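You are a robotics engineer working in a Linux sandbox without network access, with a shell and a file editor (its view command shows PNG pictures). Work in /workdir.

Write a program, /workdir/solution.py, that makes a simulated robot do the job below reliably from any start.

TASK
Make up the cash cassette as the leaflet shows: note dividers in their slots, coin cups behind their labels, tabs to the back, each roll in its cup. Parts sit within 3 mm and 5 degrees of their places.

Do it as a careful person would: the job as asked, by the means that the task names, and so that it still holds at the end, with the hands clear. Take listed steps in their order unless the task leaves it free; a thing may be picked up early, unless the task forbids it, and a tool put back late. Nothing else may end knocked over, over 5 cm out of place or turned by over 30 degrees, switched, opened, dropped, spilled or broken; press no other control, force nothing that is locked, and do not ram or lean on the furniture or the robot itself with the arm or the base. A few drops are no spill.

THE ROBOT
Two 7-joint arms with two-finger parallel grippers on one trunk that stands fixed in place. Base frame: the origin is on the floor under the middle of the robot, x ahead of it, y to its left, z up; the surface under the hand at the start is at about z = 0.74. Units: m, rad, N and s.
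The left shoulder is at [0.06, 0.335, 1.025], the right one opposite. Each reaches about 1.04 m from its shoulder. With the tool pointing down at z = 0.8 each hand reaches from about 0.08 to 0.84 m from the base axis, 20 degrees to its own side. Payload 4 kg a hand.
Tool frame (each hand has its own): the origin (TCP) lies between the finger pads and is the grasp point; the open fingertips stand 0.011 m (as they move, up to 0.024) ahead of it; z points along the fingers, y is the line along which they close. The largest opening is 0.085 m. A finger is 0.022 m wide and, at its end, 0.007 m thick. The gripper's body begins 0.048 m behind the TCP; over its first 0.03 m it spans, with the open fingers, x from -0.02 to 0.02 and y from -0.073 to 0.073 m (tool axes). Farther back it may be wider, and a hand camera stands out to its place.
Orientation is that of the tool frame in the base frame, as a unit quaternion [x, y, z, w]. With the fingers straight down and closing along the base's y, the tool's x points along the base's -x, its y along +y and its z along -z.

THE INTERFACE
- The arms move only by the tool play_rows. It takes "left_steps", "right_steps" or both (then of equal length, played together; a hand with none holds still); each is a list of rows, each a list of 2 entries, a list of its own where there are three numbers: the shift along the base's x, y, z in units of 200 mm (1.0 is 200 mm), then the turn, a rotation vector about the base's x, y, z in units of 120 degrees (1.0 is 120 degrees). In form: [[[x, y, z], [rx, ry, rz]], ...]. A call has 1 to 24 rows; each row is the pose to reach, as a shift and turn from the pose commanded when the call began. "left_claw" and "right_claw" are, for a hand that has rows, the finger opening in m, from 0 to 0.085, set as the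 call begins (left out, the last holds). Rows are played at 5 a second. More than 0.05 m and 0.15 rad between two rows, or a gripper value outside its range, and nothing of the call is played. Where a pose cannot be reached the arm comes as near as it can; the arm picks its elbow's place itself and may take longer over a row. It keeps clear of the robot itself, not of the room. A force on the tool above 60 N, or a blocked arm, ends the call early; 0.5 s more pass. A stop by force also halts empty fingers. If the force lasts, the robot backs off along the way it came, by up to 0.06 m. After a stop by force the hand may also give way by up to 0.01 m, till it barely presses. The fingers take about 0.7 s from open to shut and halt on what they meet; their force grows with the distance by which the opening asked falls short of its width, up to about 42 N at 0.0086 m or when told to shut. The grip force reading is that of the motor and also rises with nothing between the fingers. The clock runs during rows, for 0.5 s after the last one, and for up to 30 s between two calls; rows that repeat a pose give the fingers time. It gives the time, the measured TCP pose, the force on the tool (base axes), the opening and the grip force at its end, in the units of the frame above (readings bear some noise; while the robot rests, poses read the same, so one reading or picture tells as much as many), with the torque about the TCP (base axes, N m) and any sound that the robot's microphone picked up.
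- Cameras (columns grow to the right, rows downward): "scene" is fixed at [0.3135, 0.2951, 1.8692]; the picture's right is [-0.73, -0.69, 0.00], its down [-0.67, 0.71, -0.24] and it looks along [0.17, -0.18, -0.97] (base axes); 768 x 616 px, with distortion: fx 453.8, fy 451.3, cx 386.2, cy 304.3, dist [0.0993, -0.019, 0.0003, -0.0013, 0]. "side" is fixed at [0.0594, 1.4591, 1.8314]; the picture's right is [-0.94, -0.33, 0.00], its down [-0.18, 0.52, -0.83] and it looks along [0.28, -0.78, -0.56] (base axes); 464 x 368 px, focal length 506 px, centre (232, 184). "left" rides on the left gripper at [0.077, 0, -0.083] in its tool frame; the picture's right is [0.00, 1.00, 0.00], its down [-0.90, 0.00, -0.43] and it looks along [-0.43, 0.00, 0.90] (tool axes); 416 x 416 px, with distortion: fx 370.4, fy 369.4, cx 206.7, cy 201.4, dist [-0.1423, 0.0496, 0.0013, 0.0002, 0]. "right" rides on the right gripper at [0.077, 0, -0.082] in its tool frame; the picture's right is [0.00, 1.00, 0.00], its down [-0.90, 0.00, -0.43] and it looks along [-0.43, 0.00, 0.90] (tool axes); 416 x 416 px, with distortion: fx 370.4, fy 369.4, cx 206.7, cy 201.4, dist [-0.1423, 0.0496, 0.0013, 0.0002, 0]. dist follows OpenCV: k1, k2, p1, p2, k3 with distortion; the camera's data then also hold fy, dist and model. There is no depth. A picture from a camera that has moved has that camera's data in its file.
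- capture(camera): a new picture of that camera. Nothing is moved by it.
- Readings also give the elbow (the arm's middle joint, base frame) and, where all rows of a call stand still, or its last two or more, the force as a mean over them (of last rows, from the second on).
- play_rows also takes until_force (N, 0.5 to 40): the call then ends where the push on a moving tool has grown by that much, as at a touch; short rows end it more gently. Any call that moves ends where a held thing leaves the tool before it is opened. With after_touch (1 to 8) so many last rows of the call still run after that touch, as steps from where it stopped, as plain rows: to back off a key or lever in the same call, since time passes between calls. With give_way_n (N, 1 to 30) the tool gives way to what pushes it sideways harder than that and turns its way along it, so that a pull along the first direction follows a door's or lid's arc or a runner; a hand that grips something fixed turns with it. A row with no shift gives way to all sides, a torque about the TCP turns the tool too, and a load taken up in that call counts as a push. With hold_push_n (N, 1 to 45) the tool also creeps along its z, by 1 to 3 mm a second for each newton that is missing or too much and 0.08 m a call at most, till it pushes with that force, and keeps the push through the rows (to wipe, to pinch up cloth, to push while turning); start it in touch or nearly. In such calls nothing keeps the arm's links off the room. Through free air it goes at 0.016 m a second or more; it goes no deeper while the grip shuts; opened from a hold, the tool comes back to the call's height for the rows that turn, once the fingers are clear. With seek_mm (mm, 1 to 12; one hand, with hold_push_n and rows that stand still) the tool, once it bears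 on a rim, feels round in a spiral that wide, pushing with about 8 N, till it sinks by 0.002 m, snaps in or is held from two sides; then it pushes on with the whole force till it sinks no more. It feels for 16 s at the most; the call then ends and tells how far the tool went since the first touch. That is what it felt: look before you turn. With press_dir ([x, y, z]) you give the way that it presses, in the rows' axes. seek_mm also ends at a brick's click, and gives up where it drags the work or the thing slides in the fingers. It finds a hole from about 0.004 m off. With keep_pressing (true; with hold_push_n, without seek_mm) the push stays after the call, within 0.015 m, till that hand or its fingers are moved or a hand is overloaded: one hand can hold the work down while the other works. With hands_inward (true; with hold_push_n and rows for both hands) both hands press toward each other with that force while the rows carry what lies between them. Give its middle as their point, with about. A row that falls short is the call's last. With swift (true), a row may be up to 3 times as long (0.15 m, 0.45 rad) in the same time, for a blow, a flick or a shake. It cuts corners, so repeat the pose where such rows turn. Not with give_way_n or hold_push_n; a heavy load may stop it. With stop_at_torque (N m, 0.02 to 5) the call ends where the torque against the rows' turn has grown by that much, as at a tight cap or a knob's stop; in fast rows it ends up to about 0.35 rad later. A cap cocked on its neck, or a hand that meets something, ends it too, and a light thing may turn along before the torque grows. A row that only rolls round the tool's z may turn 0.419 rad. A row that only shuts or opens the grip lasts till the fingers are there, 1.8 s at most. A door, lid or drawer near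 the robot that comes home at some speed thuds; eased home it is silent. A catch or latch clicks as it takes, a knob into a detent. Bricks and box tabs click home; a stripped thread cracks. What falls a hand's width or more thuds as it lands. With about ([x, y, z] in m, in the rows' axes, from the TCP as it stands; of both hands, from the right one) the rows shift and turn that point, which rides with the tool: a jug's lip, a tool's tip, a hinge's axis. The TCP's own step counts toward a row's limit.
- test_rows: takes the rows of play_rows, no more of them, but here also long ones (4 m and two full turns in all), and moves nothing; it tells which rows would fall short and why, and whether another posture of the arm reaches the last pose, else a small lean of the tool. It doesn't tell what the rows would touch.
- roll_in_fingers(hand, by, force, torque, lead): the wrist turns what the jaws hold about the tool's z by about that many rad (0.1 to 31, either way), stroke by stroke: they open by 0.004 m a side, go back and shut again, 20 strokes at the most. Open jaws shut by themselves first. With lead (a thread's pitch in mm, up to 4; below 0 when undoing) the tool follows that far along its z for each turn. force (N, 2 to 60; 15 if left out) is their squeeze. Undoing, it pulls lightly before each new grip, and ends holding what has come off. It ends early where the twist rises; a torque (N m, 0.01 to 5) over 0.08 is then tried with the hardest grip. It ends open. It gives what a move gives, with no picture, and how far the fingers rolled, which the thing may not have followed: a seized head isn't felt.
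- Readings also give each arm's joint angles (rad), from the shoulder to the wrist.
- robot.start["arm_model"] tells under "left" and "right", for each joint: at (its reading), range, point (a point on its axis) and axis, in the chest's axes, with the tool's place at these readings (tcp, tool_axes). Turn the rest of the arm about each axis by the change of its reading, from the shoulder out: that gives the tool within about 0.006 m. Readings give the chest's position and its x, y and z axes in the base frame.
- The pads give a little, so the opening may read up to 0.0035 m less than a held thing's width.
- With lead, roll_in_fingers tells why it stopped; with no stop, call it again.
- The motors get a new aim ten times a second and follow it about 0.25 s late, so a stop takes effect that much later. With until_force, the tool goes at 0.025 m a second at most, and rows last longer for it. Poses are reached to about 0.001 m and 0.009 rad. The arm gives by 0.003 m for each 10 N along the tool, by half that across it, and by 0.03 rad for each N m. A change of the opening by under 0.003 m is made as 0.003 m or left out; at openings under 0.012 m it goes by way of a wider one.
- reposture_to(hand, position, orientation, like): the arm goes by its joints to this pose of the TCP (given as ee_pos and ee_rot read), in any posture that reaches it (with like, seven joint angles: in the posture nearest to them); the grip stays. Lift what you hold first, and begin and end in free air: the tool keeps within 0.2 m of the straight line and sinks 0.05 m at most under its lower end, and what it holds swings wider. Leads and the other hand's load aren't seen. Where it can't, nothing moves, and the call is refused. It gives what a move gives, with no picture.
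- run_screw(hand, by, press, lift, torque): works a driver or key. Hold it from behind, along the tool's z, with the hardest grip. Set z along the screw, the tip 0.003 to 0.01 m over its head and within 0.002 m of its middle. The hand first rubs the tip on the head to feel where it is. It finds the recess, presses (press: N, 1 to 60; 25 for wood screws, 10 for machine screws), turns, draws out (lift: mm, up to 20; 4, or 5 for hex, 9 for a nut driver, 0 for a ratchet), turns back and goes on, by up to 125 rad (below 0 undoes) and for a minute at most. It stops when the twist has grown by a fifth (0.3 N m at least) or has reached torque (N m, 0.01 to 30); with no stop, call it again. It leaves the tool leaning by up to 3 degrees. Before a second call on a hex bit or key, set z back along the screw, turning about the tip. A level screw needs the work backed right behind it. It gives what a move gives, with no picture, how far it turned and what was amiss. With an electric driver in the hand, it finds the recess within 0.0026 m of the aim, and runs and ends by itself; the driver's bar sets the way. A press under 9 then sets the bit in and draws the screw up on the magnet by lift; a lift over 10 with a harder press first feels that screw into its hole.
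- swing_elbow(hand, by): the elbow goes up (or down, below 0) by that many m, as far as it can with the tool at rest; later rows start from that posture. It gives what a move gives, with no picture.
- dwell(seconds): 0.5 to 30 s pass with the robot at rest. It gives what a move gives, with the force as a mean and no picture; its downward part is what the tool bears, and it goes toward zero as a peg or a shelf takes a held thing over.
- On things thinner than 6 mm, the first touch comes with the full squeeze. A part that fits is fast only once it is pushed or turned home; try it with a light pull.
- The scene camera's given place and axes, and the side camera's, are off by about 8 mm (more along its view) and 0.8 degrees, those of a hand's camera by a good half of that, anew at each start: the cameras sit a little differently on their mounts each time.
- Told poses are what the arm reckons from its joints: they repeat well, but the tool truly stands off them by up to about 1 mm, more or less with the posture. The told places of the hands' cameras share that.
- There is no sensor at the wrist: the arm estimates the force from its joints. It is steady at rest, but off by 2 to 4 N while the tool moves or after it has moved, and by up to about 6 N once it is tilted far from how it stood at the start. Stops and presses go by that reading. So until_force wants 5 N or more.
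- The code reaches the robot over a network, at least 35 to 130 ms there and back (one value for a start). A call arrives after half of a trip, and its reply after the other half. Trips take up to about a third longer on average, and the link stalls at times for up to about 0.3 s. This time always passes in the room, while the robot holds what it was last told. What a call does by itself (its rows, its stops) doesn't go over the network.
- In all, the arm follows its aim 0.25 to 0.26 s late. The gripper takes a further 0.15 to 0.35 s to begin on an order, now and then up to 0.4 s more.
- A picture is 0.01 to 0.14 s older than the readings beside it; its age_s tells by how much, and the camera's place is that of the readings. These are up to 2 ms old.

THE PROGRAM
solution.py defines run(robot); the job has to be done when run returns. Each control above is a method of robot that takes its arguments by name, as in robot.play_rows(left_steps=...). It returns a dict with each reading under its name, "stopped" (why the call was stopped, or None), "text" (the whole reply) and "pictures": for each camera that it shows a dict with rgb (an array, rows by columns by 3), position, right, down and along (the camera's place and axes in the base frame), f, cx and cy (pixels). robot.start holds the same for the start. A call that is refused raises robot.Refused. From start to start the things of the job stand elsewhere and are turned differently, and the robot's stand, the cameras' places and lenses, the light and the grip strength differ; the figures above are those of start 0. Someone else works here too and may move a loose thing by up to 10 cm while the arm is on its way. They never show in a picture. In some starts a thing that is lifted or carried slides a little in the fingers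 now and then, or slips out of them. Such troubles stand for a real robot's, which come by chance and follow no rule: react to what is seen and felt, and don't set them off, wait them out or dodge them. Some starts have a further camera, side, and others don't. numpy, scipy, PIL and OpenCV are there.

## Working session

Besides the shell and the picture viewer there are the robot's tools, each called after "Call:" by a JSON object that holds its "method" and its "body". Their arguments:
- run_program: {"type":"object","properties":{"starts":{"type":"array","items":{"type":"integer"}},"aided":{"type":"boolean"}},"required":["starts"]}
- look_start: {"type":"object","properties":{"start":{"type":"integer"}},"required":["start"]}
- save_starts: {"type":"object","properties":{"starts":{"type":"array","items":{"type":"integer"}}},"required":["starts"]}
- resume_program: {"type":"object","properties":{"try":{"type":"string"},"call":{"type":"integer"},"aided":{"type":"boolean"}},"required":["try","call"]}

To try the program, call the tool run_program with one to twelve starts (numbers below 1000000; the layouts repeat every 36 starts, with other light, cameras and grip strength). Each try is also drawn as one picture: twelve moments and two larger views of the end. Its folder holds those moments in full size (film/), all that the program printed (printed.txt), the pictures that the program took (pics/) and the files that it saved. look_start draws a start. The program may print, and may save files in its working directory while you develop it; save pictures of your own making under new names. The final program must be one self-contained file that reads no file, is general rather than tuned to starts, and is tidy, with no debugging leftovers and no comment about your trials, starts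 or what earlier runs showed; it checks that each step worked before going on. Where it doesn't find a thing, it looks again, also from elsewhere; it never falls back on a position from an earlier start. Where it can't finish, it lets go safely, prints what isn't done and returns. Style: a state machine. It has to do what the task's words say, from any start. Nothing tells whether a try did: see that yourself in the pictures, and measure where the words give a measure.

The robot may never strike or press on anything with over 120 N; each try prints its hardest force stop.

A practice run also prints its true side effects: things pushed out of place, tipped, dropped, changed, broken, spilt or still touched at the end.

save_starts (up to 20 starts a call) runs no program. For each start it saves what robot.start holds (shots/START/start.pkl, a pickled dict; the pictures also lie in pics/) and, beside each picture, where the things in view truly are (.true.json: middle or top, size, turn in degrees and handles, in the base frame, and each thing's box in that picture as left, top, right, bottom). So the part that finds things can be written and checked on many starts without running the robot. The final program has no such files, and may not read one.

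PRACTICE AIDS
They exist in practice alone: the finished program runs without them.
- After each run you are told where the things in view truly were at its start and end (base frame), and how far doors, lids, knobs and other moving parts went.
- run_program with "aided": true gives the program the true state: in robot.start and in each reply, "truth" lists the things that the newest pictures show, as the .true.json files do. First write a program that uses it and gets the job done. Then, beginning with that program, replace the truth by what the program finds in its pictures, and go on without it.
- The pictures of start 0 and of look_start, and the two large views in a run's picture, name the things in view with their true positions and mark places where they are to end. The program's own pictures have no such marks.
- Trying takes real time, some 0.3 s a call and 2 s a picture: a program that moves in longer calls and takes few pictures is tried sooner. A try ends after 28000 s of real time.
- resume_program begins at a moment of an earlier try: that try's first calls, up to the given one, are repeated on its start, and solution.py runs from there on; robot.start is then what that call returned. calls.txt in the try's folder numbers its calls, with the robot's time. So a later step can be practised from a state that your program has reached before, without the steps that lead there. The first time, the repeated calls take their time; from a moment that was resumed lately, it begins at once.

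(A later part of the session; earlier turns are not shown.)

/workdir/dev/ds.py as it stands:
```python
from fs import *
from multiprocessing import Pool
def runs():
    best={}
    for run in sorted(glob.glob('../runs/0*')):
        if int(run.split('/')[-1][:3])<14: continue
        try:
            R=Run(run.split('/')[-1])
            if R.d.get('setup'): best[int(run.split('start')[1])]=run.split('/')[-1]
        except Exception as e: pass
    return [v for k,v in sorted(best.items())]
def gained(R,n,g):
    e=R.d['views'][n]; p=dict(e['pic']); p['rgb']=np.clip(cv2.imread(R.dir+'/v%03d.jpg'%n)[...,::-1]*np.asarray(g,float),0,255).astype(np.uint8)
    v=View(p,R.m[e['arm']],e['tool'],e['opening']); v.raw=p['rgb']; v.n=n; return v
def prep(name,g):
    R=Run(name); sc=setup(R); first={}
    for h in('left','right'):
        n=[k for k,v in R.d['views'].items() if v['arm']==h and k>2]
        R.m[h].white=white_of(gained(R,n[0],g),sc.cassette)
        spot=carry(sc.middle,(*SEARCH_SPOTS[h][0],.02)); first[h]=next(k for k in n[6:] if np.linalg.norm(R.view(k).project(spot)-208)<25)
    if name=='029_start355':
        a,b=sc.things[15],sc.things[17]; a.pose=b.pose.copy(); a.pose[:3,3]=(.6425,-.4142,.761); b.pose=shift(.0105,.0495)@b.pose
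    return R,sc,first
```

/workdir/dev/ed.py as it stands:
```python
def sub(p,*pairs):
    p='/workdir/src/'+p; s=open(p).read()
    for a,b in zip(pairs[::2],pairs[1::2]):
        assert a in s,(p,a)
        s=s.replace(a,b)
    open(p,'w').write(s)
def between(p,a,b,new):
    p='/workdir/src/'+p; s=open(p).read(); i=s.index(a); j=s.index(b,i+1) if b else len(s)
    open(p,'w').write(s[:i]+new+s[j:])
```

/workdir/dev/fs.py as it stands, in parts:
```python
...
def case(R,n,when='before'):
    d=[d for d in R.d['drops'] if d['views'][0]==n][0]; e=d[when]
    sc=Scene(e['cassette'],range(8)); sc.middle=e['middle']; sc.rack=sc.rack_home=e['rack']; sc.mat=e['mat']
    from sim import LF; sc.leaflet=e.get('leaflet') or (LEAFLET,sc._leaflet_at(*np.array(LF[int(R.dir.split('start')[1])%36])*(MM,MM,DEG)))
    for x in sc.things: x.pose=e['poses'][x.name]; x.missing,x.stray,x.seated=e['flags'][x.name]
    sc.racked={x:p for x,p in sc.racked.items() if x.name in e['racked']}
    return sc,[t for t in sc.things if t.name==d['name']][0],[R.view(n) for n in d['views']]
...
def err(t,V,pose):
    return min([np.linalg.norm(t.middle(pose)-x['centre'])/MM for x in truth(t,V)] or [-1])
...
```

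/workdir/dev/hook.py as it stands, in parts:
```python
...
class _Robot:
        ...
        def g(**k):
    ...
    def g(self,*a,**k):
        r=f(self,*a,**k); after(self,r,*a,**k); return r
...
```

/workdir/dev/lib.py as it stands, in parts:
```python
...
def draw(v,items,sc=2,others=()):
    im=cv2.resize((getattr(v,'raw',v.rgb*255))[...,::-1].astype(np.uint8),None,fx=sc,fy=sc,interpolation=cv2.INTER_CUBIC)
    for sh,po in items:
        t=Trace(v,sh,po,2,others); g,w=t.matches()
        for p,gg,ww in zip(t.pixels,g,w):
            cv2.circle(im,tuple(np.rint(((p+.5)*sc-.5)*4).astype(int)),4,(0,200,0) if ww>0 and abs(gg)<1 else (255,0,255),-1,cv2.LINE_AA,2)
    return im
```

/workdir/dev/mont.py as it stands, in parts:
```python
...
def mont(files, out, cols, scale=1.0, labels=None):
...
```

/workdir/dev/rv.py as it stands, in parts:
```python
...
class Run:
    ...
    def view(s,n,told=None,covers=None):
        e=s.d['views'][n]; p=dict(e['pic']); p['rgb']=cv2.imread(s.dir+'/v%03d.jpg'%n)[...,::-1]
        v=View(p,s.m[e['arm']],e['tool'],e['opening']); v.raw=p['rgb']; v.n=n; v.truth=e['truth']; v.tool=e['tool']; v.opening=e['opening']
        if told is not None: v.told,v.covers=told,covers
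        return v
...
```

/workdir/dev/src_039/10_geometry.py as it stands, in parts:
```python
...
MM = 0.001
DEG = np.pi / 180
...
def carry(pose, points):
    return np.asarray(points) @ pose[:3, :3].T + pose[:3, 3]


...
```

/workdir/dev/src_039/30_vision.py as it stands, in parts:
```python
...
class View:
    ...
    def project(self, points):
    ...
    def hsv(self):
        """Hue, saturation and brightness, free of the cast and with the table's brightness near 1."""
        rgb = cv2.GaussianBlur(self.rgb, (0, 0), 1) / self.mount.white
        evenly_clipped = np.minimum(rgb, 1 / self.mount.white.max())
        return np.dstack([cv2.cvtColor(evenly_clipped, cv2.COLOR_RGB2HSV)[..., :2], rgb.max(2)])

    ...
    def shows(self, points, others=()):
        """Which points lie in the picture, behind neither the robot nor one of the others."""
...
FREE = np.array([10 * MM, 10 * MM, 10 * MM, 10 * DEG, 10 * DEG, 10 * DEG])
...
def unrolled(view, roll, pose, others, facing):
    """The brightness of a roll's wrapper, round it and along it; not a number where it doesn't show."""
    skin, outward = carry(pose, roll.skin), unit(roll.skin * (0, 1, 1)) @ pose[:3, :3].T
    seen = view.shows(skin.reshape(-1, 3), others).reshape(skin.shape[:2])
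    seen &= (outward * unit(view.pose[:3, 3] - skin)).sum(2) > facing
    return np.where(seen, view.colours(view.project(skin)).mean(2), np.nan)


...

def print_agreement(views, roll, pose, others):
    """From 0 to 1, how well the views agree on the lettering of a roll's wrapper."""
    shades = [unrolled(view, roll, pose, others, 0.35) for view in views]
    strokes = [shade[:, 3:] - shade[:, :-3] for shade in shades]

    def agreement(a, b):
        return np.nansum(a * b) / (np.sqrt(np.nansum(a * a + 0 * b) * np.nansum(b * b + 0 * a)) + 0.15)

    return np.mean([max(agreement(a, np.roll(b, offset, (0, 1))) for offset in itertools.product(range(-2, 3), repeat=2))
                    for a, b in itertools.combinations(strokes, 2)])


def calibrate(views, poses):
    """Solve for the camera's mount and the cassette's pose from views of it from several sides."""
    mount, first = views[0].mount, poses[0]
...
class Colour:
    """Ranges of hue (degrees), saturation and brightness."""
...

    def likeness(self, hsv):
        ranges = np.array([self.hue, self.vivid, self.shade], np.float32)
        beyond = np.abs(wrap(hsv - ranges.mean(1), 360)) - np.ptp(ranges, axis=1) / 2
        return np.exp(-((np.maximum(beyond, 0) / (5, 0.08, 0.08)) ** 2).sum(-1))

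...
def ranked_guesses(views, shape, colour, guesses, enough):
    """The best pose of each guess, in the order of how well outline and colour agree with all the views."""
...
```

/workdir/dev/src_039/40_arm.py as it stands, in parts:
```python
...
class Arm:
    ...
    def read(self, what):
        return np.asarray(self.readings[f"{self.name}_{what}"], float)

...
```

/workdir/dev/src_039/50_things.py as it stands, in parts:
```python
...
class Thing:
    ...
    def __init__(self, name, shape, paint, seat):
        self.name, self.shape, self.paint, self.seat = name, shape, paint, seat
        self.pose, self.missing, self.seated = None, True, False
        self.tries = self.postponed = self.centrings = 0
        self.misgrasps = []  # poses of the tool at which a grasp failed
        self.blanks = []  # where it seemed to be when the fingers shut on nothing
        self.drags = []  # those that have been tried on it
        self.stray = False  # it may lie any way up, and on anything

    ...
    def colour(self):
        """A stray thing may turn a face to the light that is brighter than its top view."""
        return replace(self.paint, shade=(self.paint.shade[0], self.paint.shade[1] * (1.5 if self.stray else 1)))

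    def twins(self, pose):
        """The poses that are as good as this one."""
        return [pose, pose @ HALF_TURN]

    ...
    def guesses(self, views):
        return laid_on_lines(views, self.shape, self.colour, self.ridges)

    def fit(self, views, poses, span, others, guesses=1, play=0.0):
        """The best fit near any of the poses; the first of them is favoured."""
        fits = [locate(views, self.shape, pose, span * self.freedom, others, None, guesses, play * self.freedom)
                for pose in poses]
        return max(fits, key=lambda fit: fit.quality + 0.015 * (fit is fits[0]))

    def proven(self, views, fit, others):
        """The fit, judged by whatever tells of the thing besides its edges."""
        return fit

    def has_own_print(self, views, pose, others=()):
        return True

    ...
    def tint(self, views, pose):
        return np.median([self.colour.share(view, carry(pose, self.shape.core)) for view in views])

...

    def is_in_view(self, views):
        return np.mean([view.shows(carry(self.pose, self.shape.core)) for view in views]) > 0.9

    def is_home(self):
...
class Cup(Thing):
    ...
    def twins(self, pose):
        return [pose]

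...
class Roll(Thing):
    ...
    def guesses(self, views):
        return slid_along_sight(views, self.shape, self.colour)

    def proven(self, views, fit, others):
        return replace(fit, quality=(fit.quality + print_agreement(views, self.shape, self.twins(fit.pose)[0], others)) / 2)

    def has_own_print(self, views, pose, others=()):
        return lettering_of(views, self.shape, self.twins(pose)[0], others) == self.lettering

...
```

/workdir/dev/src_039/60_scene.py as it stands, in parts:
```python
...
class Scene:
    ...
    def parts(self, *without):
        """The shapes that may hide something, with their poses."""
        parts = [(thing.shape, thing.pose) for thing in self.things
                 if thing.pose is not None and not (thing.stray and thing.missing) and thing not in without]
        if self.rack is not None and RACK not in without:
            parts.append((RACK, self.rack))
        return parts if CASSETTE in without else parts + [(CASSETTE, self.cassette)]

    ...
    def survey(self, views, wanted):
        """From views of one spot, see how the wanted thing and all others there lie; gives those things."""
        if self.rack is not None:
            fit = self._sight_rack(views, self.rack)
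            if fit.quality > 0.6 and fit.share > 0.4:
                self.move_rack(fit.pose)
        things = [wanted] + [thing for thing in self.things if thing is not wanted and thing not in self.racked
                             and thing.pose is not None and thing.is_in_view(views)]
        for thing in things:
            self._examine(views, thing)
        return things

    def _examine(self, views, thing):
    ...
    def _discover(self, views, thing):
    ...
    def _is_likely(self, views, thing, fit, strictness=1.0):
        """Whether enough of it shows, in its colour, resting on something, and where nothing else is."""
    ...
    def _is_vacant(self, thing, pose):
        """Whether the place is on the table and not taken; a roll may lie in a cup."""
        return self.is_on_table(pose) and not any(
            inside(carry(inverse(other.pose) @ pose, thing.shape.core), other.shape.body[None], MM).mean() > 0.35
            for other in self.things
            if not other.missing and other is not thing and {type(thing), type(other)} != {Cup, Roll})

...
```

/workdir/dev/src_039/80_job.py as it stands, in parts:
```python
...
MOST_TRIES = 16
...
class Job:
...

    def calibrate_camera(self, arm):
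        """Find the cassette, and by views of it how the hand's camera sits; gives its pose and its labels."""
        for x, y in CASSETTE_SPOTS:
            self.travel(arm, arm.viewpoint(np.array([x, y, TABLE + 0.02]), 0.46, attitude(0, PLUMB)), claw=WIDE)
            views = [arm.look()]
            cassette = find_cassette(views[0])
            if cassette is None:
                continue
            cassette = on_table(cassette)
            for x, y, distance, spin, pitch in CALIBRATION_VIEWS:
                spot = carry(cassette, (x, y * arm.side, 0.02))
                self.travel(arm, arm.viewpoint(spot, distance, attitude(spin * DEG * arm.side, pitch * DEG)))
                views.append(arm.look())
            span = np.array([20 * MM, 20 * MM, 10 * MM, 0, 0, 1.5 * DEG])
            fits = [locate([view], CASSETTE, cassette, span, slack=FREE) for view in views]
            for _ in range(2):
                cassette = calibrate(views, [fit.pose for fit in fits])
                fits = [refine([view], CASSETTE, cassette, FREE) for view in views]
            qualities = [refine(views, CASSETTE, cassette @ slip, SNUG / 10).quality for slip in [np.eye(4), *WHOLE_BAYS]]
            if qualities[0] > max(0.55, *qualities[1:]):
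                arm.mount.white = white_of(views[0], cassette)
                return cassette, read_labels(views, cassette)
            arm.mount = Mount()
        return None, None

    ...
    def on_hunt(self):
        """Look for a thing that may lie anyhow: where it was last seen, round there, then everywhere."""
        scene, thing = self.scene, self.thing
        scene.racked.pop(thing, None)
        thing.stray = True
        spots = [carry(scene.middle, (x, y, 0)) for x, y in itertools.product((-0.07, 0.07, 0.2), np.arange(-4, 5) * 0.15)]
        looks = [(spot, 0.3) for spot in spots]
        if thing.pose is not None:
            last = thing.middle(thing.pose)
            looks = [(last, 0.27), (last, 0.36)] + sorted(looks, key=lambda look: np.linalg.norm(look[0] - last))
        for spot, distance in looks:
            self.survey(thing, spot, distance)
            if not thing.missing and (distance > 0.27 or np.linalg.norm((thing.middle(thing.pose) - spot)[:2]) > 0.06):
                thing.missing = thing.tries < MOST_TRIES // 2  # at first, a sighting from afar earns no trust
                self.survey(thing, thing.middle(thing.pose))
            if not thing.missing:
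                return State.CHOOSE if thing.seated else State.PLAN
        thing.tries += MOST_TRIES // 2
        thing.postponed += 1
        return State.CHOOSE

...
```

Call:
{"method": "run_program", "body": {"starts": [1022,1109,1125,1117,1087,1112,1080,1017], "aided": true}}

```text
start 1022: the program ran to its end; ended at 4115 s after 1111 calls; force stops 0; side effects: none; picture: runs/040_start1022/film.png
truly, at the start (base frame, m): note divider middle [0.696, -0.326, 0.769], turned -59.0 degrees; note divider middle [0.724, -0.31, 0.769], turned -59.0 degrees; note divider middle [0.751, -0.294, 0.769], turned -59.0 degrees; one cent cup middle [0.588, 0.298, 0.767], turned -90.0 degrees; two cent cup middle [0.412, 0.461, 0.767], turned -73.0 degrees; five cent cup middle [0.438, 0.374, 0.767], turned -86.0 degrees; ten cent cup middle [0.419, 0.235, 0.767], turned -88.0 degrees; twenty cent cup middle [0.615, 0.374, 0.767], turned -82.0 degrees; fifty cent cup middle [0.602, 0.478, 0.767], turned 63.0 degrees; one euro cup middle [0.421, 0.311, 0.767], turned -89.0 degrees; two euro cup middle [0.57, 0.223, 0.767], turned -90.0 degrees; one cent roll middle [0.415, -0.354, 0.758], turned -90.0 degrees; two cent roll middle [0.527, -0.401, 0.76], turned -90.0 degrees; five cent roll middle [0.526, -0.252, 0.761], turned -90.0 degrees; ten cent roll middle [0.415, -0.302, 0.76], turned -90.0 degrees; twenty cent roll middle [0.527, -0.352, 0.761], turned -90.0 degrees
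truly, at the end (base frame, m): note divider middle [0.596, -0.088, 0.771], turned 0.0 degrees; note divider middle [0.597, 0.0, 0.771], turned 0.0 degrees; note divider middle [0.597, 0.088, 0.771], turned 0.0 degrees; one cent cup middle [0.458, 0.154, 0.774], turned -90.0 degrees; two cent cup middle [0.458, 0.11, 0.774], turned -90.0 degrees; five cent cup middle [0.459, 0.066, 0.774], turned -90.0 degrees; ten cent cup middle [0.458, 0.022, 0.774], turned -90.0 degrees; twenty cent cup middle [0.648, 0.297, 0.76], turned 112.0 degrees; fifty cent cup middle [0.458, -0.066, 0.774], turned -90.0 degrees; one euro cup middle [0.458, -0.11, 0.774], turned -90.0 degrees; two euro cup middle [0.458, -0.154, 0.774], turned -89.0 degrees; one cent roll middle [0.415, -0.354, 0.758], turned -90.0 degrees; two cent roll middle [0.527, -0.402, 0.76], turned -90.0 degrees; five cent roll middle [0.525, -0.252, 0.761], turned -90.0 degrees; ten cent roll middle [0.415, -0.303, 0.76], turned -90.0 degrees; twenty cent roll middle [0.527, -0.352, 0.761], turned -90.0 degrees
Not done: 20 ct cup, 1 ct roll, 2 ct roll, 5 ct roll, 10 ct roll, 20 ct roll, 50 ct roll, 1 euro roll, 2 euro roll
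t4114 rightD:dnnnHr; middleD:dr; leftD:dnnHr; 1ctcup:dr; 2ctcup:dr; 5ctcup:dr; 10ctcup:dHr; 20ctcup:d..; 50ctcup:dHr; 1eurocup:dr; 2eurocup:dr

start 1109: the program ran to its end; ended at 2605 s after 1041 calls; force stops 0; side effects: none; picture: runs/040_start1109/film.png
truly, at the start (base frame, m): note divider middle [0.758, -0.25, 0.769], turned -63.0 degrees; note divider middle [0.786, -0.236, 0.769], turned -63.0 degrees; note divider middle [0.815, -0.222, 0.769], turned -63.0 degrees; one cent cup middle [0.695, 0.351, 0.767], turned -85.0 degrees; two cent cup middle [0.542, 0.507, 0.767], turned -70.0 degrees; five cent cup middle [0.513, 0.416, 0.767], turned -84.0 degrees; ten cent cup middle [0.519, 0.278, 0.767], turned -98.0 degrees; twenty cent cup middle [0.677, 0.432, 0.767], turned -89.0 degrees; fifty cent cup middle [0.702, 0.515, 0.767], turned -111.0 degrees; one euro cup middle [0.535, 0.352, 0.767], turned -89.0 degrees; two euro cup middle [0.692, 0.279, 0.767], turned -93.0 degrees; one cent roll middle [0.523, -0.292, 0.758], turned -95.0 degrees; two cent roll middle [0.63, -0.351, 0.76], turned -95.0 degrees; five cent roll middle [0.644, -0.202, 0.761], turned -95.0 degrees; ten cent roll middle [0.528, -0.241, 0.76], turned -95.0 degrees; twenty cent roll middle [0.635, -0.302, 0.761], turned -95.0 degrees
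truly, at the end (base frame, m): note divider middle [0.697, -0.038, 0.771], turned 0.0 degrees; note divider middle [0.697, 0.05, 0.771], turned 0.0 degrees; note divider middle [0.696, 0.138, 0.771], turned 0.0 degrees; one cent cup middle [0.558, 0.204, 0.774], turned -90.0 degrees; two cent cup middle [0.558, 0.16, 0.774], turned -90.0 degrees; five cent cup middle [0.558, 0.116, 0.774], turned -90.0 degrees; ten cent cup middle [0.557, 0.072, 0.774], turned -90.0 degrees; twenty cent cup middle [0.557, 0.028, 0.774], turned -90.0 degrees; fifty cent cup middle [0.558, -0.016, 0.774], turned -90.0 degrees; one euro cup middle [0.557, -0.06, 0.774], turned -90.0 degrees; two euro cup middle [0.558, -0.104, 0.774], turned -91.0 degrees; one cent roll middle [0.557, 0.204, 0.759], turned -89.0 degrees; two cent roll middle [0.557, 0.16, 0.761], turned 90.0 degrees; five cent roll middle [0.557, 0.116, 0.762], turned -89.0 degrees; ten cent roll middle [0.558, 0.072, 0.761], turned -91.0 degrees; twenty cent roll middle [0.557, 0.027, 0.762], turned -90.0 degrees
The cassette is made up.
t2605 rightD:dr; 2ctcup:dr; 5ctcup:dr; 10ctcup:dr; 20ctcup:dr; 2eurocup:dr; 2ctroll:d.dg; 5ctroll:dr; 10ctroll:dr; 1euroroll:dmr

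start 1125: the program ran to its end; ended at 2644 s after 1088 calls; force stops 0; side effects: none; picture: runs/040_start1125/film.png
truly, at the start (base frame, m): note divider middle [0.782, -0.26, 0.769], turned -85.0 degrees; note divider middle [0.814, -0.257, 0.769], turned -85.0 degrees; note divider middle [0.846, -0.254, 0.769], turned -85.0 degrees; one cent cup middle [0.761, 0.397, 0.767], turned -95.0 degrees; two cent cup middle [0.579, 0.551, 0.767], turned -99.0 degrees; five cent cup middle [0.584, 0.473, 0.767], turned -81.0 degrees; ten cent cup middle [0.574, 0.342, 0.767], turned -92.0 degrees; twenty cent cup middle [0.758, 0.471, 0.767], turned -88.0 degrees; fifty cent cup middle [0.774, 0.557, 0.767], turned -58.0 degrees; one euro cup middle [0.586, 0.403, 0.767], turned -87.0 degrees; two euro cup middle [0.767, 0.329, 0.767], turned -93.0 degrees; one cent roll middle [0.564, -0.233, 0.758], turned -96.0 degrees; two cent roll middle [0.671, -0.292, 0.76], turned -96.0 degrees; five cent roll middle [0.685, -0.143, 0.761], turned -96.0 degrees; ten cent roll middle [0.569, -0.182, 0.76], turned -96.0 degrees; twenty cent roll middle [0.676, -0.243, 0.761], turned -96.0 degrees
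truly, at the end (base frame, m): note divider middle [0.746, 0.012, 0.771], turned 180.0 degrees; note divider middle [0.747, 0.1, 0.771], turned 180.0 degrees; note divider middle [0.747, 0.188, 0.771], turned -180.0 degrees; one cent cup middle [0.608, 0.255, 0.774], turned -90.0 degrees; two cent cup middle [0.608, 0.21, 0.774], turned -90.0 degrees; five cent cup middle [0.609, 0.166, 0.774], turned -90.0 degrees; ten cent cup middle [0.608, 0.122, 0.774], turned -90.0 degrees; twenty cent cup middle [0.608, 0.078, 0.774], turned -90.0 degrees; fifty cent cup middle [0.608, 0.034, 0.774], turned -90.0 degrees; one euro cup middle [0.608, -0.01, 0.774], turned -90.0 degrees; two euro cup middle [0.608, -0.054, 0.774], turned -90.0 degrees; one cent roll middle [0.608, 0.257, 0.759], turned -90.0 degrees; two cent roll middle [0.608, 0.21, 0.761], turned -90.0 degrees; five cent roll middle [0.608, 0.165, 0.762], turned -90.0 degrees; ten cent roll middle [0.608, 0.124, 0.761], turned -91.0 degrees; twenty cent roll middle [0.608, 0.078, 0.762], turned -89.0 degrees
The cassette is made up.
t2644 middleD:p.; 1ctcup:dHr; 2ctcup:dr; 10ctcup:d.r; 20ctcup:dHr; 50ctcup:dHr; 1eurocup:dr; 2eurocup:dHr; 1ctroll:drm; 2ctroll:dr; 5ctroll:d.mr; 10ctroll:dr; 20ctroll:dr; 50ctroll:dr; 1euroroll:drm; 2euroroll:dm

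start 1117: the program ran to its end; ended at 4786 s after 1996 calls; force stops 0; side effects: none; picture: runs/040_start1117/film.png
truly, at the start (base frame, m): note divider middle [0.853, -0.315, 0.769], turned -82.0 degrees; note divider middle [0.885, -0.311, 0.769], turned -82.0 degrees; note divider middle [0.917, -0.306, 0.769], turned -82.0 degrees; one cent cup middle [0.738, 0.31, 0.767], turned -88.0 degrees; two cent cup middle [0.599, 0.49, 0.767], turned -80.0 degrees; five cent cup middle [0.598, 0.407, 0.767], turned -79.0 degrees; ten cent cup middle [0.559, 0.219, 0.767], turned -92.0 degrees; twenty cent cup middle [0.841, 0.371, 0.767], turned -86.0 degrees; fifty cent cup middle [0.748, 0.446, 0.767], turned -75.0 degrees; one euro cup middle [0.567, 0.295, 0.767], turned -84.0 degrees; two euro cup middle [0.758, 0.225, 0.767], turned -93.0 degrees; one cent roll middle [0.575, -0.345, 0.758], turned -87.0 degrees; two cent roll middle [0.689, -0.388, 0.76], turned -87.0 degrees; five cent roll middle [0.681, -0.238, 0.761], turned -87.0 degrees; ten cent roll middle [0.572, -0.294, 0.76], turned -87.0 degrees; twenty cent roll middle [0.686, -0.338, 0.761], turned -87.0 degrees
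truly, at the end (base frame, m): note divider middle [0.747, -0.087, 0.771], turned 0.0 degrees; note divider middle [0.747, 0.0, 0.771], turned -180.0 degrees; note divider middle [0.747, 0.089, 0.771], turned 0.0 degrees; one cent cup middle [0.608, 0.154, 0.774], turned -90.0 degrees; two cent cup middle [0.608, 0.111, 0.774], turned -90.0 degrees; five cent cup middle [0.608, 0.066, 0.774], turned -90.0 degrees; ten cent cup middle [0.609, 0.022, 0.774], turned -90.0 degrees; twenty cent cup middle [0.608, -0.021, 0.774], turned -90.0 degrees; fifty cent cup middle [0.608, -0.065, 0.774], turned -90.0 degrees; one euro cup middle [0.608, -0.11, 0.774], turned -90.0 degrees; two euro cup middle [0.609, -0.153, 0.774], turned -90.0 degrees; one cent roll middle [0.608, 0.154, 0.759], turned -88.0 degrees; two cent roll middle [0.609, 0.11, 0.761], turned -90.0 degrees; five cent roll middle [0.608, 0.067, 0.762], turned -91.0 degrees; ten cent roll middle [0.608, 0.022, 0.761], turned -90.0 degrees; twenty cent roll middle [0.625, -0.071, 0.787], turned 69.0 degrees
Not done: 20 ct cup, 50 ct cup, 20 ct roll, 50 ct roll, 2 euro roll
t4786 rightD:p; middleD:dHr; leftD:dHr; 1ctcup:dr; 5ctcup:d.r; 10ctcup:dr; 20ctcup:drNNNNNNNNNNNNNN; 50ctcup:drNNNNNNNNNNNNN; 1eurocup:dr; 2eurocup:dr; 2ctroll:dr; 10ctroll:dr; 20ctroll:d.; 50ctroll:dbbbbblgbbbbblgbbbbblbbbbblbbbbblbbbbblN; 1euroroll:dc.r

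start 1087: the program ran to its end; ended at 2252 s after 980 calls; force stops 0; side effects: none; picture: runs/040_start1087/film.png
truly, at the start (base frame, m): note divider middle [0.76, -0.315, 0.769], turned -114.0 degrees; note divider middle [0.789, -0.329, 0.769], turned -114.0 degrees; note divider middle [0.818, -0.342, 0.769], turned -114.0 degrees; one cent cup middle [0.63, 0.302, 0.767], turned -87.0 degrees; two cent cup middle [0.466, 0.464, 0.767], turned -93.0 degrees; five cent cup middle [0.458, 0.377, 0.767], turned -72.0 degrees; ten cent cup middle [0.486, 0.226, 0.767], turned -98.0 degrees; twenty cent cup middle [0.672, 0.372, 0.767], turned -77.0 degrees; fifty cent cup middle [0.657, 0.477, 0.767], turned -108.0 degrees; one euro cup middle [0.489, 0.299, 0.767], turned -96.0 degrees; two euro cup middle [0.685, 0.236, 0.767], turned -91.0 degrees; one cent roll middle [0.463, -0.348, 0.758], turned -88.0 degrees; two cent roll middle [0.576, -0.394, 0.76], turned -88.0 degrees; five cent roll middle [0.572, -0.244, 0.761], turned -88.0 degrees; ten cent roll middle [0.462, -0.297, 0.76], turned -88.0 degrees; twenty cent roll middle [0.575, -0.344, 0.761], turned -88.0 degrees
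truly, at the end (base frame, m): note divider middle [0.646, -0.088, 0.771], turned 0.0 degrees; note divider middle [0.647, 0.0, 0.771], turned -180.0 degrees; note divider middle [0.646, 0.088, 0.771], turned 0.0 degrees; one cent cup middle [0.507, 0.154, 0.774], turned -90.0 degrees; two cent cup middle [0.507, 0.11, 0.774], turned -90.0 degrees; five cent cup middle [0.508, 0.066, 0.774], turned -90.0 degrees; ten cent cup middle [0.508, 0.022, 0.774], turned -90.0 degrees; twenty cent cup middle [0.508, -0.021, 0.774], turned -90.0 degrees; fifty cent cup middle [0.508, -0.066, 0.774], turned -90.0 degrees; one euro cup middle [0.507, -0.11, 0.774], turned -90.0 degrees; two euro cup middle [0.508, -0.153, 0.774], turned -90.0 degrees; one cent roll middle [0.508, 0.153, 0.759], turned -90.0 degrees; two cent roll middle [0.507, 0.11, 0.761], turned -90.0 degrees; five cent roll middle [0.508, 0.066, 0.762], turned -90.0 degrees; ten cent roll middle [0.507, 0.023, 0.761], turned -90.0 degrees; twenty cent roll middle [0.507, -0.021, 0.762], turned -89.0 degrees
The cassette is made up.
t2252 rightD:dHr; leftD:dHr; 1ctcup:dr; 2ctcup:dr; 5ctcup:dr; 20ctcup:dHr; 50ctcup:d.r; 2eurocup:dHr; 2ctroll:dr; 20ctroll:dr; 1euroroll:dmr; 2euroroll:d

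start 1112: the program ran to its end; ended at 2172 s after 938 calls; force stops 0; side effects: none; picture: runs/040_start1112/film.png
truly, at the start (base frame, m): note divider middle [0.695, -0.344, 0.769], turned -82.0 degrees; note divider middle [0.727, -0.34, 0.769], turned -82.0 degrees; note divider middle [0.758, -0.335, 0.769], turned -82.0 degrees; one cent cup middle [0.616, 0.25, 0.767], turned -83.0 degrees; two cent cup middle [0.479, 0.423, 0.767], turned -114.0 degrees; five cent cup middle [0.491, 0.316, 0.767], turned -88.0 degrees; ten cent cup middle [0.467, 0.19, 0.767], turned -93.0 degrees; twenty cent cup middle [0.7, 0.323, 0.767], turned -78.0 degrees; fifty cent cup middle [0.689, 0.423, 0.767], turned -66.0 degrees; one euro cup middle [0.485, 0.252, 0.767], turned -89.0 degrees; two euro cup middle [0.604, 0.183, 0.767], turned -94.0 degrees; one cent roll middle [0.481, -0.394, 0.758], turned -90.0 degrees; two cent roll middle [0.593, -0.442, 0.76], turned -90.0 degrees; five cent roll middle [0.593, -0.293, 0.761], turned -90.0 degrees; ten cent roll middle [0.481, -0.343, 0.76], turned -90.0 degrees; twenty cent roll middle [0.593, -0.393, 0.761], turned -90.0 degrees
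truly, at the end (base frame, m): note divider middle [0.647, -0.138, 0.771], turned 0.0 degrees; note divider middle [0.647, -0.05, 0.771], turned -180.0 degrees; note divider middle [0.646, 0.038, 0.771], turned 0.0 degrees; one cent cup middle [0.507, 0.104, 0.774], turned -90.0 degrees; two cent cup middle [0.507, 0.06, 0.774], turned -90.0 degrees; five cent cup middle [0.508, 0.017, 0.774], turned -90.0 degrees; ten cent cup middle [0.508, -0.028, 0.774], turned -90.0 degrees; twenty cent cup middle [0.508, -0.071, 0.774], turned -90.0 degrees; fifty cent cup middle [0.508, -0.116, 0.774], turned -90.0 degrees; one euro cup middle [0.508, -0.16, 0.774], turned -90.0 degrees; two euro cup middle [0.508, -0.203, 0.774], turned -90.0 degrees; one cent roll middle [0.507, 0.105, 0.759], turned -90.0 degrees; two cent roll middle [0.506, 0.06, 0.761], turned -89.0 degrees; five cent roll middle [0.508, 0.016, 0.762], turned -91.0 degrees; ten cent roll middle [0.508, -0.028, 0.761], turned -90.0 degrees; twenty cent roll middle [0.508, -0.072, 0.762], turned -91.0 degrees
The cassette is made up.
t2172 rightD:dnHr; leftD:r; 2ctcup:dr; 5ctcup:dr; 50ctcup:dr; 1eurocup:dr; 1ctroll:dr; 2ctroll:dr; 10ctroll:dr; 20ctroll:dr; 50ctroll:dr; 2euroroll:d

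start 1080: the program ran to its end; ended at 2251 s after 944 calls; force stops 0; side effects: none; picture: runs/040_start1080/film.png
truly, at the start (base frame, m): note divider middle [0.723, -0.31, 0.769], turned -127.0 degrees; note divider middle [0.748, -0.33, 0.769], turned -127.0 degrees; note divider middle [0.774, -0.349, 0.769], turned -127.0 degrees; one cent cup middle [0.645, 0.302, 0.767], turned -88.0 degrees; two cent cup middle [0.464, 0.457, 0.767], turned -68.0 degrees; five cent cup middle [0.499, 0.364, 0.767], turned -90.0 degrees; ten cent cup middle [0.46, 0.239, 0.767], turned -95.0 degrees; twenty cent cup middle [0.721, 0.374, 0.767], turned -87.0 degrees; fifty cent cup middle [0.633, 0.485, 0.767], turned -95.0 degrees; one euro cup middle [0.485, 0.302, 0.767], turned -89.0 degrees; two euro cup middle [0.65, 0.231, 0.767], turned -97.0 degrees; one cent roll middle [0.461, -0.36, 0.758], turned -97.0 degrees; two cent roll middle [0.566, -0.422, 0.76], turned -97.0 degrees; five cent roll middle [0.585, -0.274, 0.761], turned -97.0 degrees; ten cent roll middle [0.467, -0.309, 0.76], turned -97.0 degrees; twenty cent roll middle [0.572, -0.373, 0.761], turned -97.0 degrees
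truly, at the end (base frame, m): note divider middle [0.647, -0.088, 0.771], turned -180.0 degrees; note divider middle [0.646, 0.0, 0.771], turned 0.0 degrees; note divider middle [0.646, 0.089, 0.771], turned -180.0 degrees; one cent cup middle [0.508, 0.154, 0.774], turned -90.0 degrees; two cent cup middle [0.508, 0.11, 0.774], turned -90.0 degrees; five cent cup middle [0.508, 0.066, 0.774], turned -90.0 degrees; ten cent cup middle [0.508, 0.022, 0.774], turned -90.0 degrees; twenty cent cup middle [0.508, -0.021, 0.774], turned -90.0 degrees; fifty cent cup middle [0.508, -0.066, 0.774], turned -90.0 degrees; one euro cup middle [0.507, -0.11, 0.774], turned -90.0 degrees; two euro cup middle [0.509, -0.154, 0.774], turned -90.0 degrees; one cent roll middle [0.508, 0.151, 0.759], turned -90.0 degrees; two cent roll middle [0.509, 0.108, 0.761], turned -90.0 degrees; five cent roll middle [0.507, 0.068, 0.762], turned -90.0 degrees; ten cent roll middle [0.508, 0.022, 0.761], turned -89.0 degrees; twenty cent roll middle [0.508, -0.022, 0.762], turned -90.0 degrees
The cassette is made up.
t2251 middleD:dHr; leftD:dr; 1ctcup:dHr; 2ctcup:dr; 5ctcup:dr; 20ctcup:dr; 50ctcup:dr; 1eurocup:dr; 2ctroll:dr; 20ctroll:dr; 50ctroll:dr; 1euroroll:dr

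start 1017: the program ran to its end; ended at 1590 s after 722 calls; force stops 0; side effects: none; picture: runs/040_start1017/film.png
truly, at the start (base frame, m): note divider middle [0.782, -0.259, 0.769], turned -85.0 degrees; note divider middle [0.814, -0.256, 0.769], turned -85.0 degrees; note divider middle [0.846, -0.253, 0.769], turned -85.0 degrees; one cent cup middle [0.761, 0.397, 0.767], turned -95.0 degrees; two cent cup middle [0.579, 0.551, 0.767], turned -99.0 degrees; five cent cup middle [0.584, 0.473, 0.767], turned -81.0 degrees; ten cent cup middle [0.574, 0.342, 0.767], turned -92.0 degrees; twenty cent cup middle [0.758, 0.472, 0.767], turned -88.0 degrees; fifty cent cup middle [0.774, 0.558, 0.767], turned -58.0 degrees; one euro cup middle [0.586, 0.403, 0.767], turned -87.0 degrees; two euro cup middle [0.767, 0.329, 0.767], turned -93.0 degrees; one cent roll middle [0.564, -0.233, 0.758], turned -96.0 degrees; two cent roll middle [0.671, -0.292, 0.76], turned -96.0 degrees; five cent roll middle [0.685, -0.143, 0.761], turned -96.0 degrees; ten cent roll middle [0.569, -0.182, 0.76], turned -96.0 degrees; twenty cent roll middle [0.676, -0.243, 0.761], turned -96.0 degrees
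truly, at the end (base frame, m): note divider middle [0.747, 0.012, 0.771], turned -180.0 degrees; note divider middle [0.746, 0.101, 0.771], turned -180.0 degrees; note divider middle [0.746, 0.189, 0.771], turned -180.0 degrees; one cent cup middle [0.607, 0.254, 0.774], turned -90.0 degrees; two cent cup middle [0.608, 0.21, 0.774], turned -90.0 degrees; five cent cup middle [0.607, 0.166, 0.774], turned -90.0 degrees; ten cent cup middle [0.609, 0.122, 0.774], turned -90.0 degrees; twenty cent cup middle [0.608, 0.078, 0.774], turned -90.0 degrees; fifty cent cup middle [0.609, 0.034, 0.774], turned -90.0 degrees; one euro cup middle [0.608, -0.01, 0.774], turned -90.0 degrees; two euro cup middle [0.608, -0.054, 0.774], turned -90.0 degrees; one cent roll middle [0.606, 0.253, 0.759], turned 90.0 degrees; two cent roll middle [0.607, 0.21, 0.761], turned -89.0 degrees; five cent roll middle [0.606, 0.166, 0.762], turned 91.0 degrees; ten cent roll middle [0.61, 0.122, 0.761], turned -89.0 degrees; twenty cent roll middle [0.608, 0.079, 0.762], turned -90.0 degrees
The cassette is made up.
t1590 middleD:pdr; 2ctcup:d.r; 10ctcup:dr; 5ctroll:dr; 50ctroll:dr; 1euroroll:dr; 2euroroll:d
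```

```bash
cd /workdir/dev; grep -A14 '^20 CT CUP try 2' ../runs/040_start1022/log.txt | grep -v anchor | cut -c1-130 | head -8; grep -A60 '^20 CT ROLL try 2' ../runs/040_start1117/log.txt | grep -v -E 'anchor|fit v' | cut -c1-130 | head -32
```

```text
20 CT CUP try 2 #513 t1368
   survey v172 20 ct cup MISSING
   survey v175 20 ct cup MISSING
   survey v178 20 ct cup MISSING
   survey v181 20 ct cup MISSING
   survey v184 20 ct cup MISSING
   survey v187 20 ct cup MISSING
   survey v190 20 ct cup MISSING
20 CT ROLL try 2 #803 t1932
   survey v293 20 ct roll MISSING
   survey v296 20 ct roll MISSING
   survey v299 20 ct roll MISSING
   survey v302 20 ct roll MISSING
   survey v305 20 ct roll stray [ -74. -187.   44.] up[0.8 0.  0.6] q0.96 err[-1.4 -0.2  0.4]
   survey v308 20 ct roll MISSING
   survey v311 20 ct roll stray [ -74. -188.   45.] up[ 0.8 -0.   0.6] q0.92 err[-0.7 -0.5  1.4]
   survey v314 20 ct roll MISSING
   survey v317 20 ct roll MISSING
   survey v320 20 ct roll stray [ -74. -187.   44.] up[0.8 0.  0.6] q1.00 err[-0.6 -0.2  1. ]
   survey v323 20 ct roll MISSING
   survey v326 20 ct roll MISSING
   survey v329 20 ct roll MISSING
   survey v332 20 ct roll MISSING
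   survey v335 20 ct roll MISSING
   reposture left
   survey v338 20 ct roll MISSING
   WEAK CASSETTE v341 q0.00 s0.00 [ 0.2 -0.3  0.   0.   0.   0. ]
   survey v341 20 ct roll MISSING
   WEAK CASSETTE v344 q0.00 s0.00 [ 0.2 -0.3  0.   0.   0.   0. ]
   survey v344 20 ct roll MISSING
   survey v347 20 ct roll MISSING
   survey v350 20 ct roll MISSING
   WEAK CASSETTE v353 q0.00 s0.00 [ 0.2 -0.3  0.   0.   0.   0. ]
   survey v353 20 ct roll MISSING
   survey v356 20 ct roll MISSING
   reposture left
   WEAK CASSETTE v359 q0.00 s0.00 [-0.  -0.5  0.   0.   0.  -0. ]
   survey v359 20 ct roll MISSING
   survey v362 20 ct roll MISSING
   WEAK CASSETTE v365 q0.00 s0.00 [-0.  -0.5  0.   0.   0.  -0. ]
```

```bash
cd /workdir/dev; cat > t.py <<'EOF'
from ds import *
ims=[];L=[]
R=Run('040_start1117'); sc,t,V=case(R,308); pose=t.pose
f=t.fit(V,[pose],FREE*.3,sc.parts(t),3); g=t.proven(V,f,sc.parts(t))
print('q',f.quality,g.quality,'share',f.share,'tint',[t.tint([v],f.pose) for v in V],'print',t.has_own_print(V,f.pose,sc.parts(t)),sc._is_likely(V,t,g,.4),t.missing)
ims+=[draw(v,[(t.shape,f.pose)],1,sc.parts(t)) for v in V]
R=Run('040_start1022'); sc,t,V=case(R,172); print(R.m['left'].white)
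c=t.paint; t.paint=Colour((15,68)); F=sc._discover(V,t); t.paint=c
for f in F[:2]:
    print(f.quality,[t.tint([v],f.pose) for v in V])
    for v in V:
        px=np.rint(v.project(carry(f.pose,t.shape.core))).astype(int); print(np.percentile(v.hsv[px[:,1],px[:,0]],(10,50,90),axis=0).T.ravel(),np.median(v.rgb[px[:,1],px[:,0]],0))
ims+=[draw(v,[],1) for v in V]
mont(ims,'/workdir/view/a.png',6,.6)
EOF
OMP_NUM_THREADS=1 python3 t.py
```

```text
q 0.9113475177304965 0.5911158369788041 share 1.0 tint [np.float64(0.7860491094324793), np.float64(0.9998019826218579), np.float64(0.95599718072731)] print True True True
[1.29 1.05 0.9 ]
0.8346994535519126 [np.float64(0.1668697370754309), np.float64(2.4190297743729006e-13), np.float64(0.08479517953505328)]
[39.6  61.51 62.67  0.18  0.31  0.69  0.76  0.81  0.88] [0.99 0.85 0.48]
[61.39 62.16 63.41  0.15  0.16  0.22  0.85  0.89  0.89] [0.99 0.93 0.58]
[41.53 48.55 56.2   0.3   0.38  0.49  0.77  0.77  0.77] [1.   0.75 0.43]
0.7087765957446809 [np.float64(0.17250271292267072), np.float64(2.0206044262631124e-13), np.float64(0.08651009631769016)]
[39.6  61.51 62.67  0.18  0.31  0.69  0.76  0.81  0.88] [0.99 0.85 0.48]
[61.45 62.17 63.41  0.15  0.16  0.23  0.85  0.89  0.89] [0.99 0.93 0.58]
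[41.53 48.55 56.2   0.3   0.38  0.49  0.77  0.77  0.77] [1.   0.75 0.43]
```

View /workdir/view/a.png

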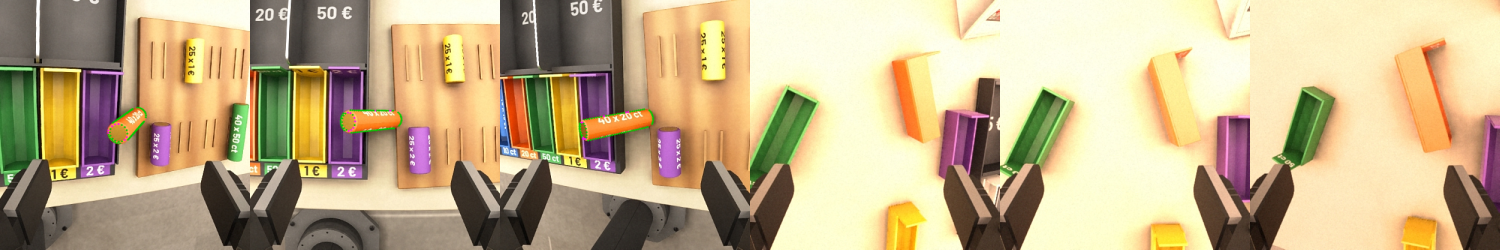

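```bash
cd /workdir/dev; cat > e.py <<'EOF'
from ed import *
between('30_vision.py','def print_agreement','def calibrate','''def print_agreement(views, roll, pose, others):
    """From 0 to 1, how well the views agree on the lettering of a roll's wrapper, as far as they share it."""
    shades = [unrolled(view, roll, pose, others, 0.35) for view in views]
    strokes = [shade[:, 3:] - shade[:, :-3] for shade in shades]
    agreeing, shared = 0.0, 0.15 * (len(views) - 1)
    for a, other in itertools.combinations(strokes, 2):
        shifted = (np.roll(other, offset, (0, 1)) for offset in itertools.product(range(-2, 3), repeat=2))
        b = max(shifted, key=lambda b: np.nansum(a * b))
        agreeing += np.nansum(a * b)
        shared += np.sqrt(np.nansum(a * a + 0 * b) * np.nansum(b * b + 0 * a))
    return agreeing / shared


''')
sub('50_things.py','''        """A stray thing may turn a face to the light that is brighter than its top view."""
        return replace(self.paint, shade=(self.paint.shade[0], self.paint.shade[1] * (1.5 if self.stray else 1)))
''','''        """A stray thing may turn a brighter face to the light; one that isn't found may be washed out by it."""
        paint = self.paint.washed_out() if self.vain_hunts else self.paint
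        return replace(paint, shade=(paint.shade[0], paint.shade[1] * (1.5 if self.stray else 1)))
''','self.tries = self.postponed = self.centrings = 0','self.tries = self.postponed = self.centrings = self.vain_hunts = 0')
sub('30_vision.py','''    def likeness(self, hsv):
''','''    def washed_out(self):
        return Colour((self.hue[0] - 10, self.hue[1] + 28), (self.vivid[0] / 2, self.vivid[1]),
                      (self.shade[0] * 0.75, self.shade[1]))

    def likeness(self, hsv):
''')
sub('60_scene.py','''        things = [wanted] + [thing for thing in self.things if thing is not wanted and thing not in self.racked
                             and thing.pose is not None and thing.is_in_view(views)]
''','''        things = [wanted] + [thing for thing in self.things
                             if thing is not wanted and thing not in self.racked and thing.may_show_in(views)]
''')
sub('50_things.py','''    def is_in_view(self, views):
        return np.mean([view.shows(carry(self.pose, self.shape.core)) for view in views]) > 0.9
''','''    def may_show_in(self, views):
        if self.missing and self.vain_hunts:
            return True
        return self.pose is not None and np.mean([view.shows(carry(self.pose, self.shape.core)) for view in views]) > 0.9
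''')
sub('80_job.py','thing.missing = thing.tries < MOST_TRIES // 2  # at first','thing.missing = not thing.vain_hunts  # at first',
'''        thing.tries += MOST_TRIES // 2
        thing.postponed += 1
''','''        thing.tries += MOST_TRIES // 3
        thing.postponed += thing.vain_hunts
        thing.vain_hunts += 1
''')
EOF
python3 e.py; grep -n is_in_view ../src/*; cat > t.py <<'EOF'
from ds import *
R=Run('040_start1117'); sc,t,V=case(R,308); pose=t.pose
f=t.fit(V,[pose],FREE*.3,sc.parts(t),3); g=t.proven(V,f,sc.parts(t)); print(f.quality,g.quality)
R=Run('040_start1022')
for n in (172,175,178,181,184,187):
    sc,t,V=case(R,n); t.vain_hunts=1; t0=time.time(); sc._examine(V,t); print(n,t.missing,err(t,V,t.pose),time.time()-t0)
EOF
OMP_NUM_THREADS=1 python3 t.py; cat > pa.py <<'EOF'
from ds import *
old={}; 
for _f in sorted(glob.glob('/workdir/dev/src_039/[1-3]0*.py')): exec(open(_f).read(),old)
def job(name):
    out=[]; R=Run(name)
    for d in R.d['drops'] or []:
        n=d['name']
        if n.endswith('roll') and d['before']['flags'][n][1] and d['before']['flags'][n][0] and len(out)<40:
            sc,t,V=case(R,d['views'][0]); others=sc.parts(t)
            G=ranked_guesses(V,t.shape,t.colour,t.guesses(V),.6)
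            for p in distinct((p for p in G if sc._is_vacant(t,p)),8,8*MM,14*DEG):
                f=t.fit(V,[p],FREE*.4,others)
                if f.quality>.6 and sc._is_likely(V,t,f):
                    q=t.twins(f.pose)[0]; a=d['after']; e=err(t,V,f.pose)
                    if e<0: e=99 if a['flags'][n][0] else np.linalg.norm((a['poses'][n]-f.pose)[:3,3])/MM
                    out.append((e,f.quality,old['print_agreement'](V,t.shape,q,others),print_agreement(V,t.shape,q,others),t.has_own_print(V,f.pose,others)))
    return out
if __name__=='__main__':
    N=[r.split('/')[-1] for r in sorted(glob.glob('../runs/040*')+glob.glob('../runs/02[67]*'))]
    with Pool(2) as P: a=np.array(sum(P.map(job,N),[]))
    for nm,m in (('true',a[:,0]<3),('ghost',a[:,0]>30)):
        b=a[m]; print(nm,len(b),'old',np.percentile((b[:,1]+b[:,2])/2,(0,5,50,95,100)),'new',np.percentile((b[:,1]+b[:,3])/2,(0,5,50,95,100)),b[:,4].mean())
EOF
OMP_NUM_THREADS=1 timeout 480 python3 pa.py
```

```text
0.9113475177304965 0.8214784609087815
172 False 0.5956330048524605 32.08073854446411
175 False 0.8352228671281198 31.39595079421997
178 False 1.2775236243135948 28.14322257041931
181 False 1.076716937703242 31.76391625404358
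184 False 1.3724820640096396 35.86077046394348
187 False 0.8330455319858118 27.766268491744995
Still running in the background as job /tmp/bash_jobs.1000/d50091f91dc8 (pid 11906).
```

```bash
cd /workdir/dev; sed -i "s/+glob.glob('..\/runs\/02\[67\]\*')//; s/and len(out)<40/and len(out)<40 and not 323<d['views'][0]*('1117' in name)/" pa.py; OMP_NUM_THREADS=1 timeout 570 python3 pa.py
```

```text
true 100 old [0.43 0.46 0.86 0.92 0.95] new [0.42 0.46 0.85 0.91 0.94] 0.87
ghost 62 old [0.33 0.33 0.45 0.57 0.67] new [0.32 0.33 0.45 0.6  0.68] 0.5645161290322581
```

```bash
cd /workdir/dev; cat > t.py <<'EOF'
from ds import *
def job(name):
    out=[]
    try: R=Run(name); R.d['setup']['cassette']
    except Exception: return out
    for d in R.d['drops'] or []:
        n=d['name']
        if n.endswith('roll') and d['before']['flags'][n][1] and not d['after']['flags'][n][0] and name!='029_start355':
            sc,t,V=case(R,d['views'][0],'after'); out.append((name,V[0].n,n,t.has_own_print(V,t.pose,sc.parts(t)),round(float(err(t,V,t.pose)))))
    return out
N=[r.split('/')[-1] for r in sorted(glob.glob('../runs/0*')) if int(r.split('/')[-1][:3])>=22]
with Pool(2) as P: O=sum(P.map(job,N),[])
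print(len(O),[o for o in O if not o[3]])
EOF
OMP_NUM_THREADS=1 python3 t.py; grep -A40 '^2 CT ROLL try 2' ../runs/040_start1109/log.txt | grep -v -E 'anchor|fit v' | cut -c1-130 | head -22;  grep -B1 -A3 'm' /dev/null; grep -E 'inspect|1 ct roll' ../runs/040_start1125/log.txt | cut -c1-130
```

```text
179 [('040_start1117', 443, '50 ct roll', False, -1)]
2 CT ROLL try 2 #518 t1189
   survey v191 2 ct roll MISSING
   survey v194 2 ct roll MISSING
   survey v197 2 ct roll MISSING
   survey v200 2 ct roll MISSING
   survey v203 2 ct roll MISSING
   survey v206 2 ct roll MISSING
   survey v209 2 ct roll MISSING
   survey v212 2 ct roll MISSING
   WEAK CASSETTE v215 q0.00 s0.00 [-0.2 -0.6  0.   0.   0.   0.2]
   survey v215 2 ct roll MISSING
   survey v218 2 ct roll MISSING
   WEAK CASSETTE v221 q0.00 s0.00 [-0.2 -0.6  0.   0.   0.   0.2]
   survey v221 2 ct roll MISSING
   WEAK CASSETTE v224 q0.00 s0.00 [-0.2 -0.6  0.   0.   0.   0.2]
   survey v224 2 ct roll MISSING
   survey v227 2 ct roll MISSING
   survey v230 2 ct roll MISSING
   survey v233 2 ct roll MISSING
   WEAK CASSETTE v236 q0.00 s0.00 [ 0.2 -0.6  0.   0.   0.   0.2]
   survey v236 2 ct roll MISSING
   survey v239 2 ct roll MISSING
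      1 ct roll err[-0.2  0.1  0.1] yaw0 tilt90
   survey v214 1 ct roll stray [-114. -332.   19.] up[-0. -0.  1.] q0.90 err[-0.5  0.5  0.3]
 inspect>FINISH #1087 cpu18.1 
```

```bash
cd /workdir/dev; grep '2 ct roll stray' ../runs/040_start1109/log.txt | cut -c1-130; cat > t.py <<'EOF'
from ds import *
R=Run('040_start1109'); ims=[]
pose=[d['after']['poses']['2 ct roll'] for d in R.d['drops'] if d['name']=='2 ct roll' and not d['after']['flags']['2 ct roll'][0]][0]
for d in R.d['drops']:
    n=d['views'][0]
    if 191<=n<280 and d['name']=='2 ct roll':
        sc,t,V=case(R,n); vis=np.mean([v.shows(carry(pose,t.shape.core)) for v in V])
        if vis<.6: continue
        f=t.fit(V,[pose],FREE*.3,sc.parts(t),3); g=t.proven(V,f,sc.parts(t)); 
        print(n,'q%.2f %.2f share %.2f'%(f.quality,g.quality,f.share),'tint',np.array([t.tint([v],f.pose) for v in V]),'print',t.has_own_print(V,f.pose,sc.parts(t)),sc._is_likely(V,t,g),err(t,V,f.pose))
        if len(ims)<6: ims+=[draw(v,[],1) for v in V]
mont(ims,'/workdir/view/a.png',6,.6)
EOF
OMP_NUM_THREADS=1 python3 t.py
```

```text
   survey v344 2 ct roll stray [ -44. -344.   18.] up[0. 0. 1.] q0.77 err[ 0.3 -0.  -1.2]
   survey v376 2 ct roll stray [ -44. -343.   19.] up[-0. -0.  1.] q0.79 err[-0.4  0.5 -1.6]
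   survey v380 2 ct roll stray [ -45. -343.   19.] up[ 0. -0.  1.] q0.77 err[-0.8 -0.2 -1.1]
   survey v384 2 ct roll stray [ -37. -285.   19.] up[-0. -0.  1.] q0.76 err[-0.   0.4 -1.1]
191 q0.76 0.78 share 0.89 tint [1. 1. 1.] print False True 1.327619926208024
194 q0.81 0.81 share 0.89 tint [1. 1. 1.] print False True 0.864911703268962
197 q0.79 0.80 share 0.89 tint [1. 1. 1.] print False True 2.14230239292342
200 q0.78 0.80 share 0.91 tint [1. 1. 1.] print False True 1.3770285496801973
203 q0.82 0.83 share 0.88 tint [0.9  1.   0.91] print False True 0.5909600092783305
209 q0.86 0.82 share 0.67 tint [0.9 1.  0.9] print False True 0.4244836823215134
```

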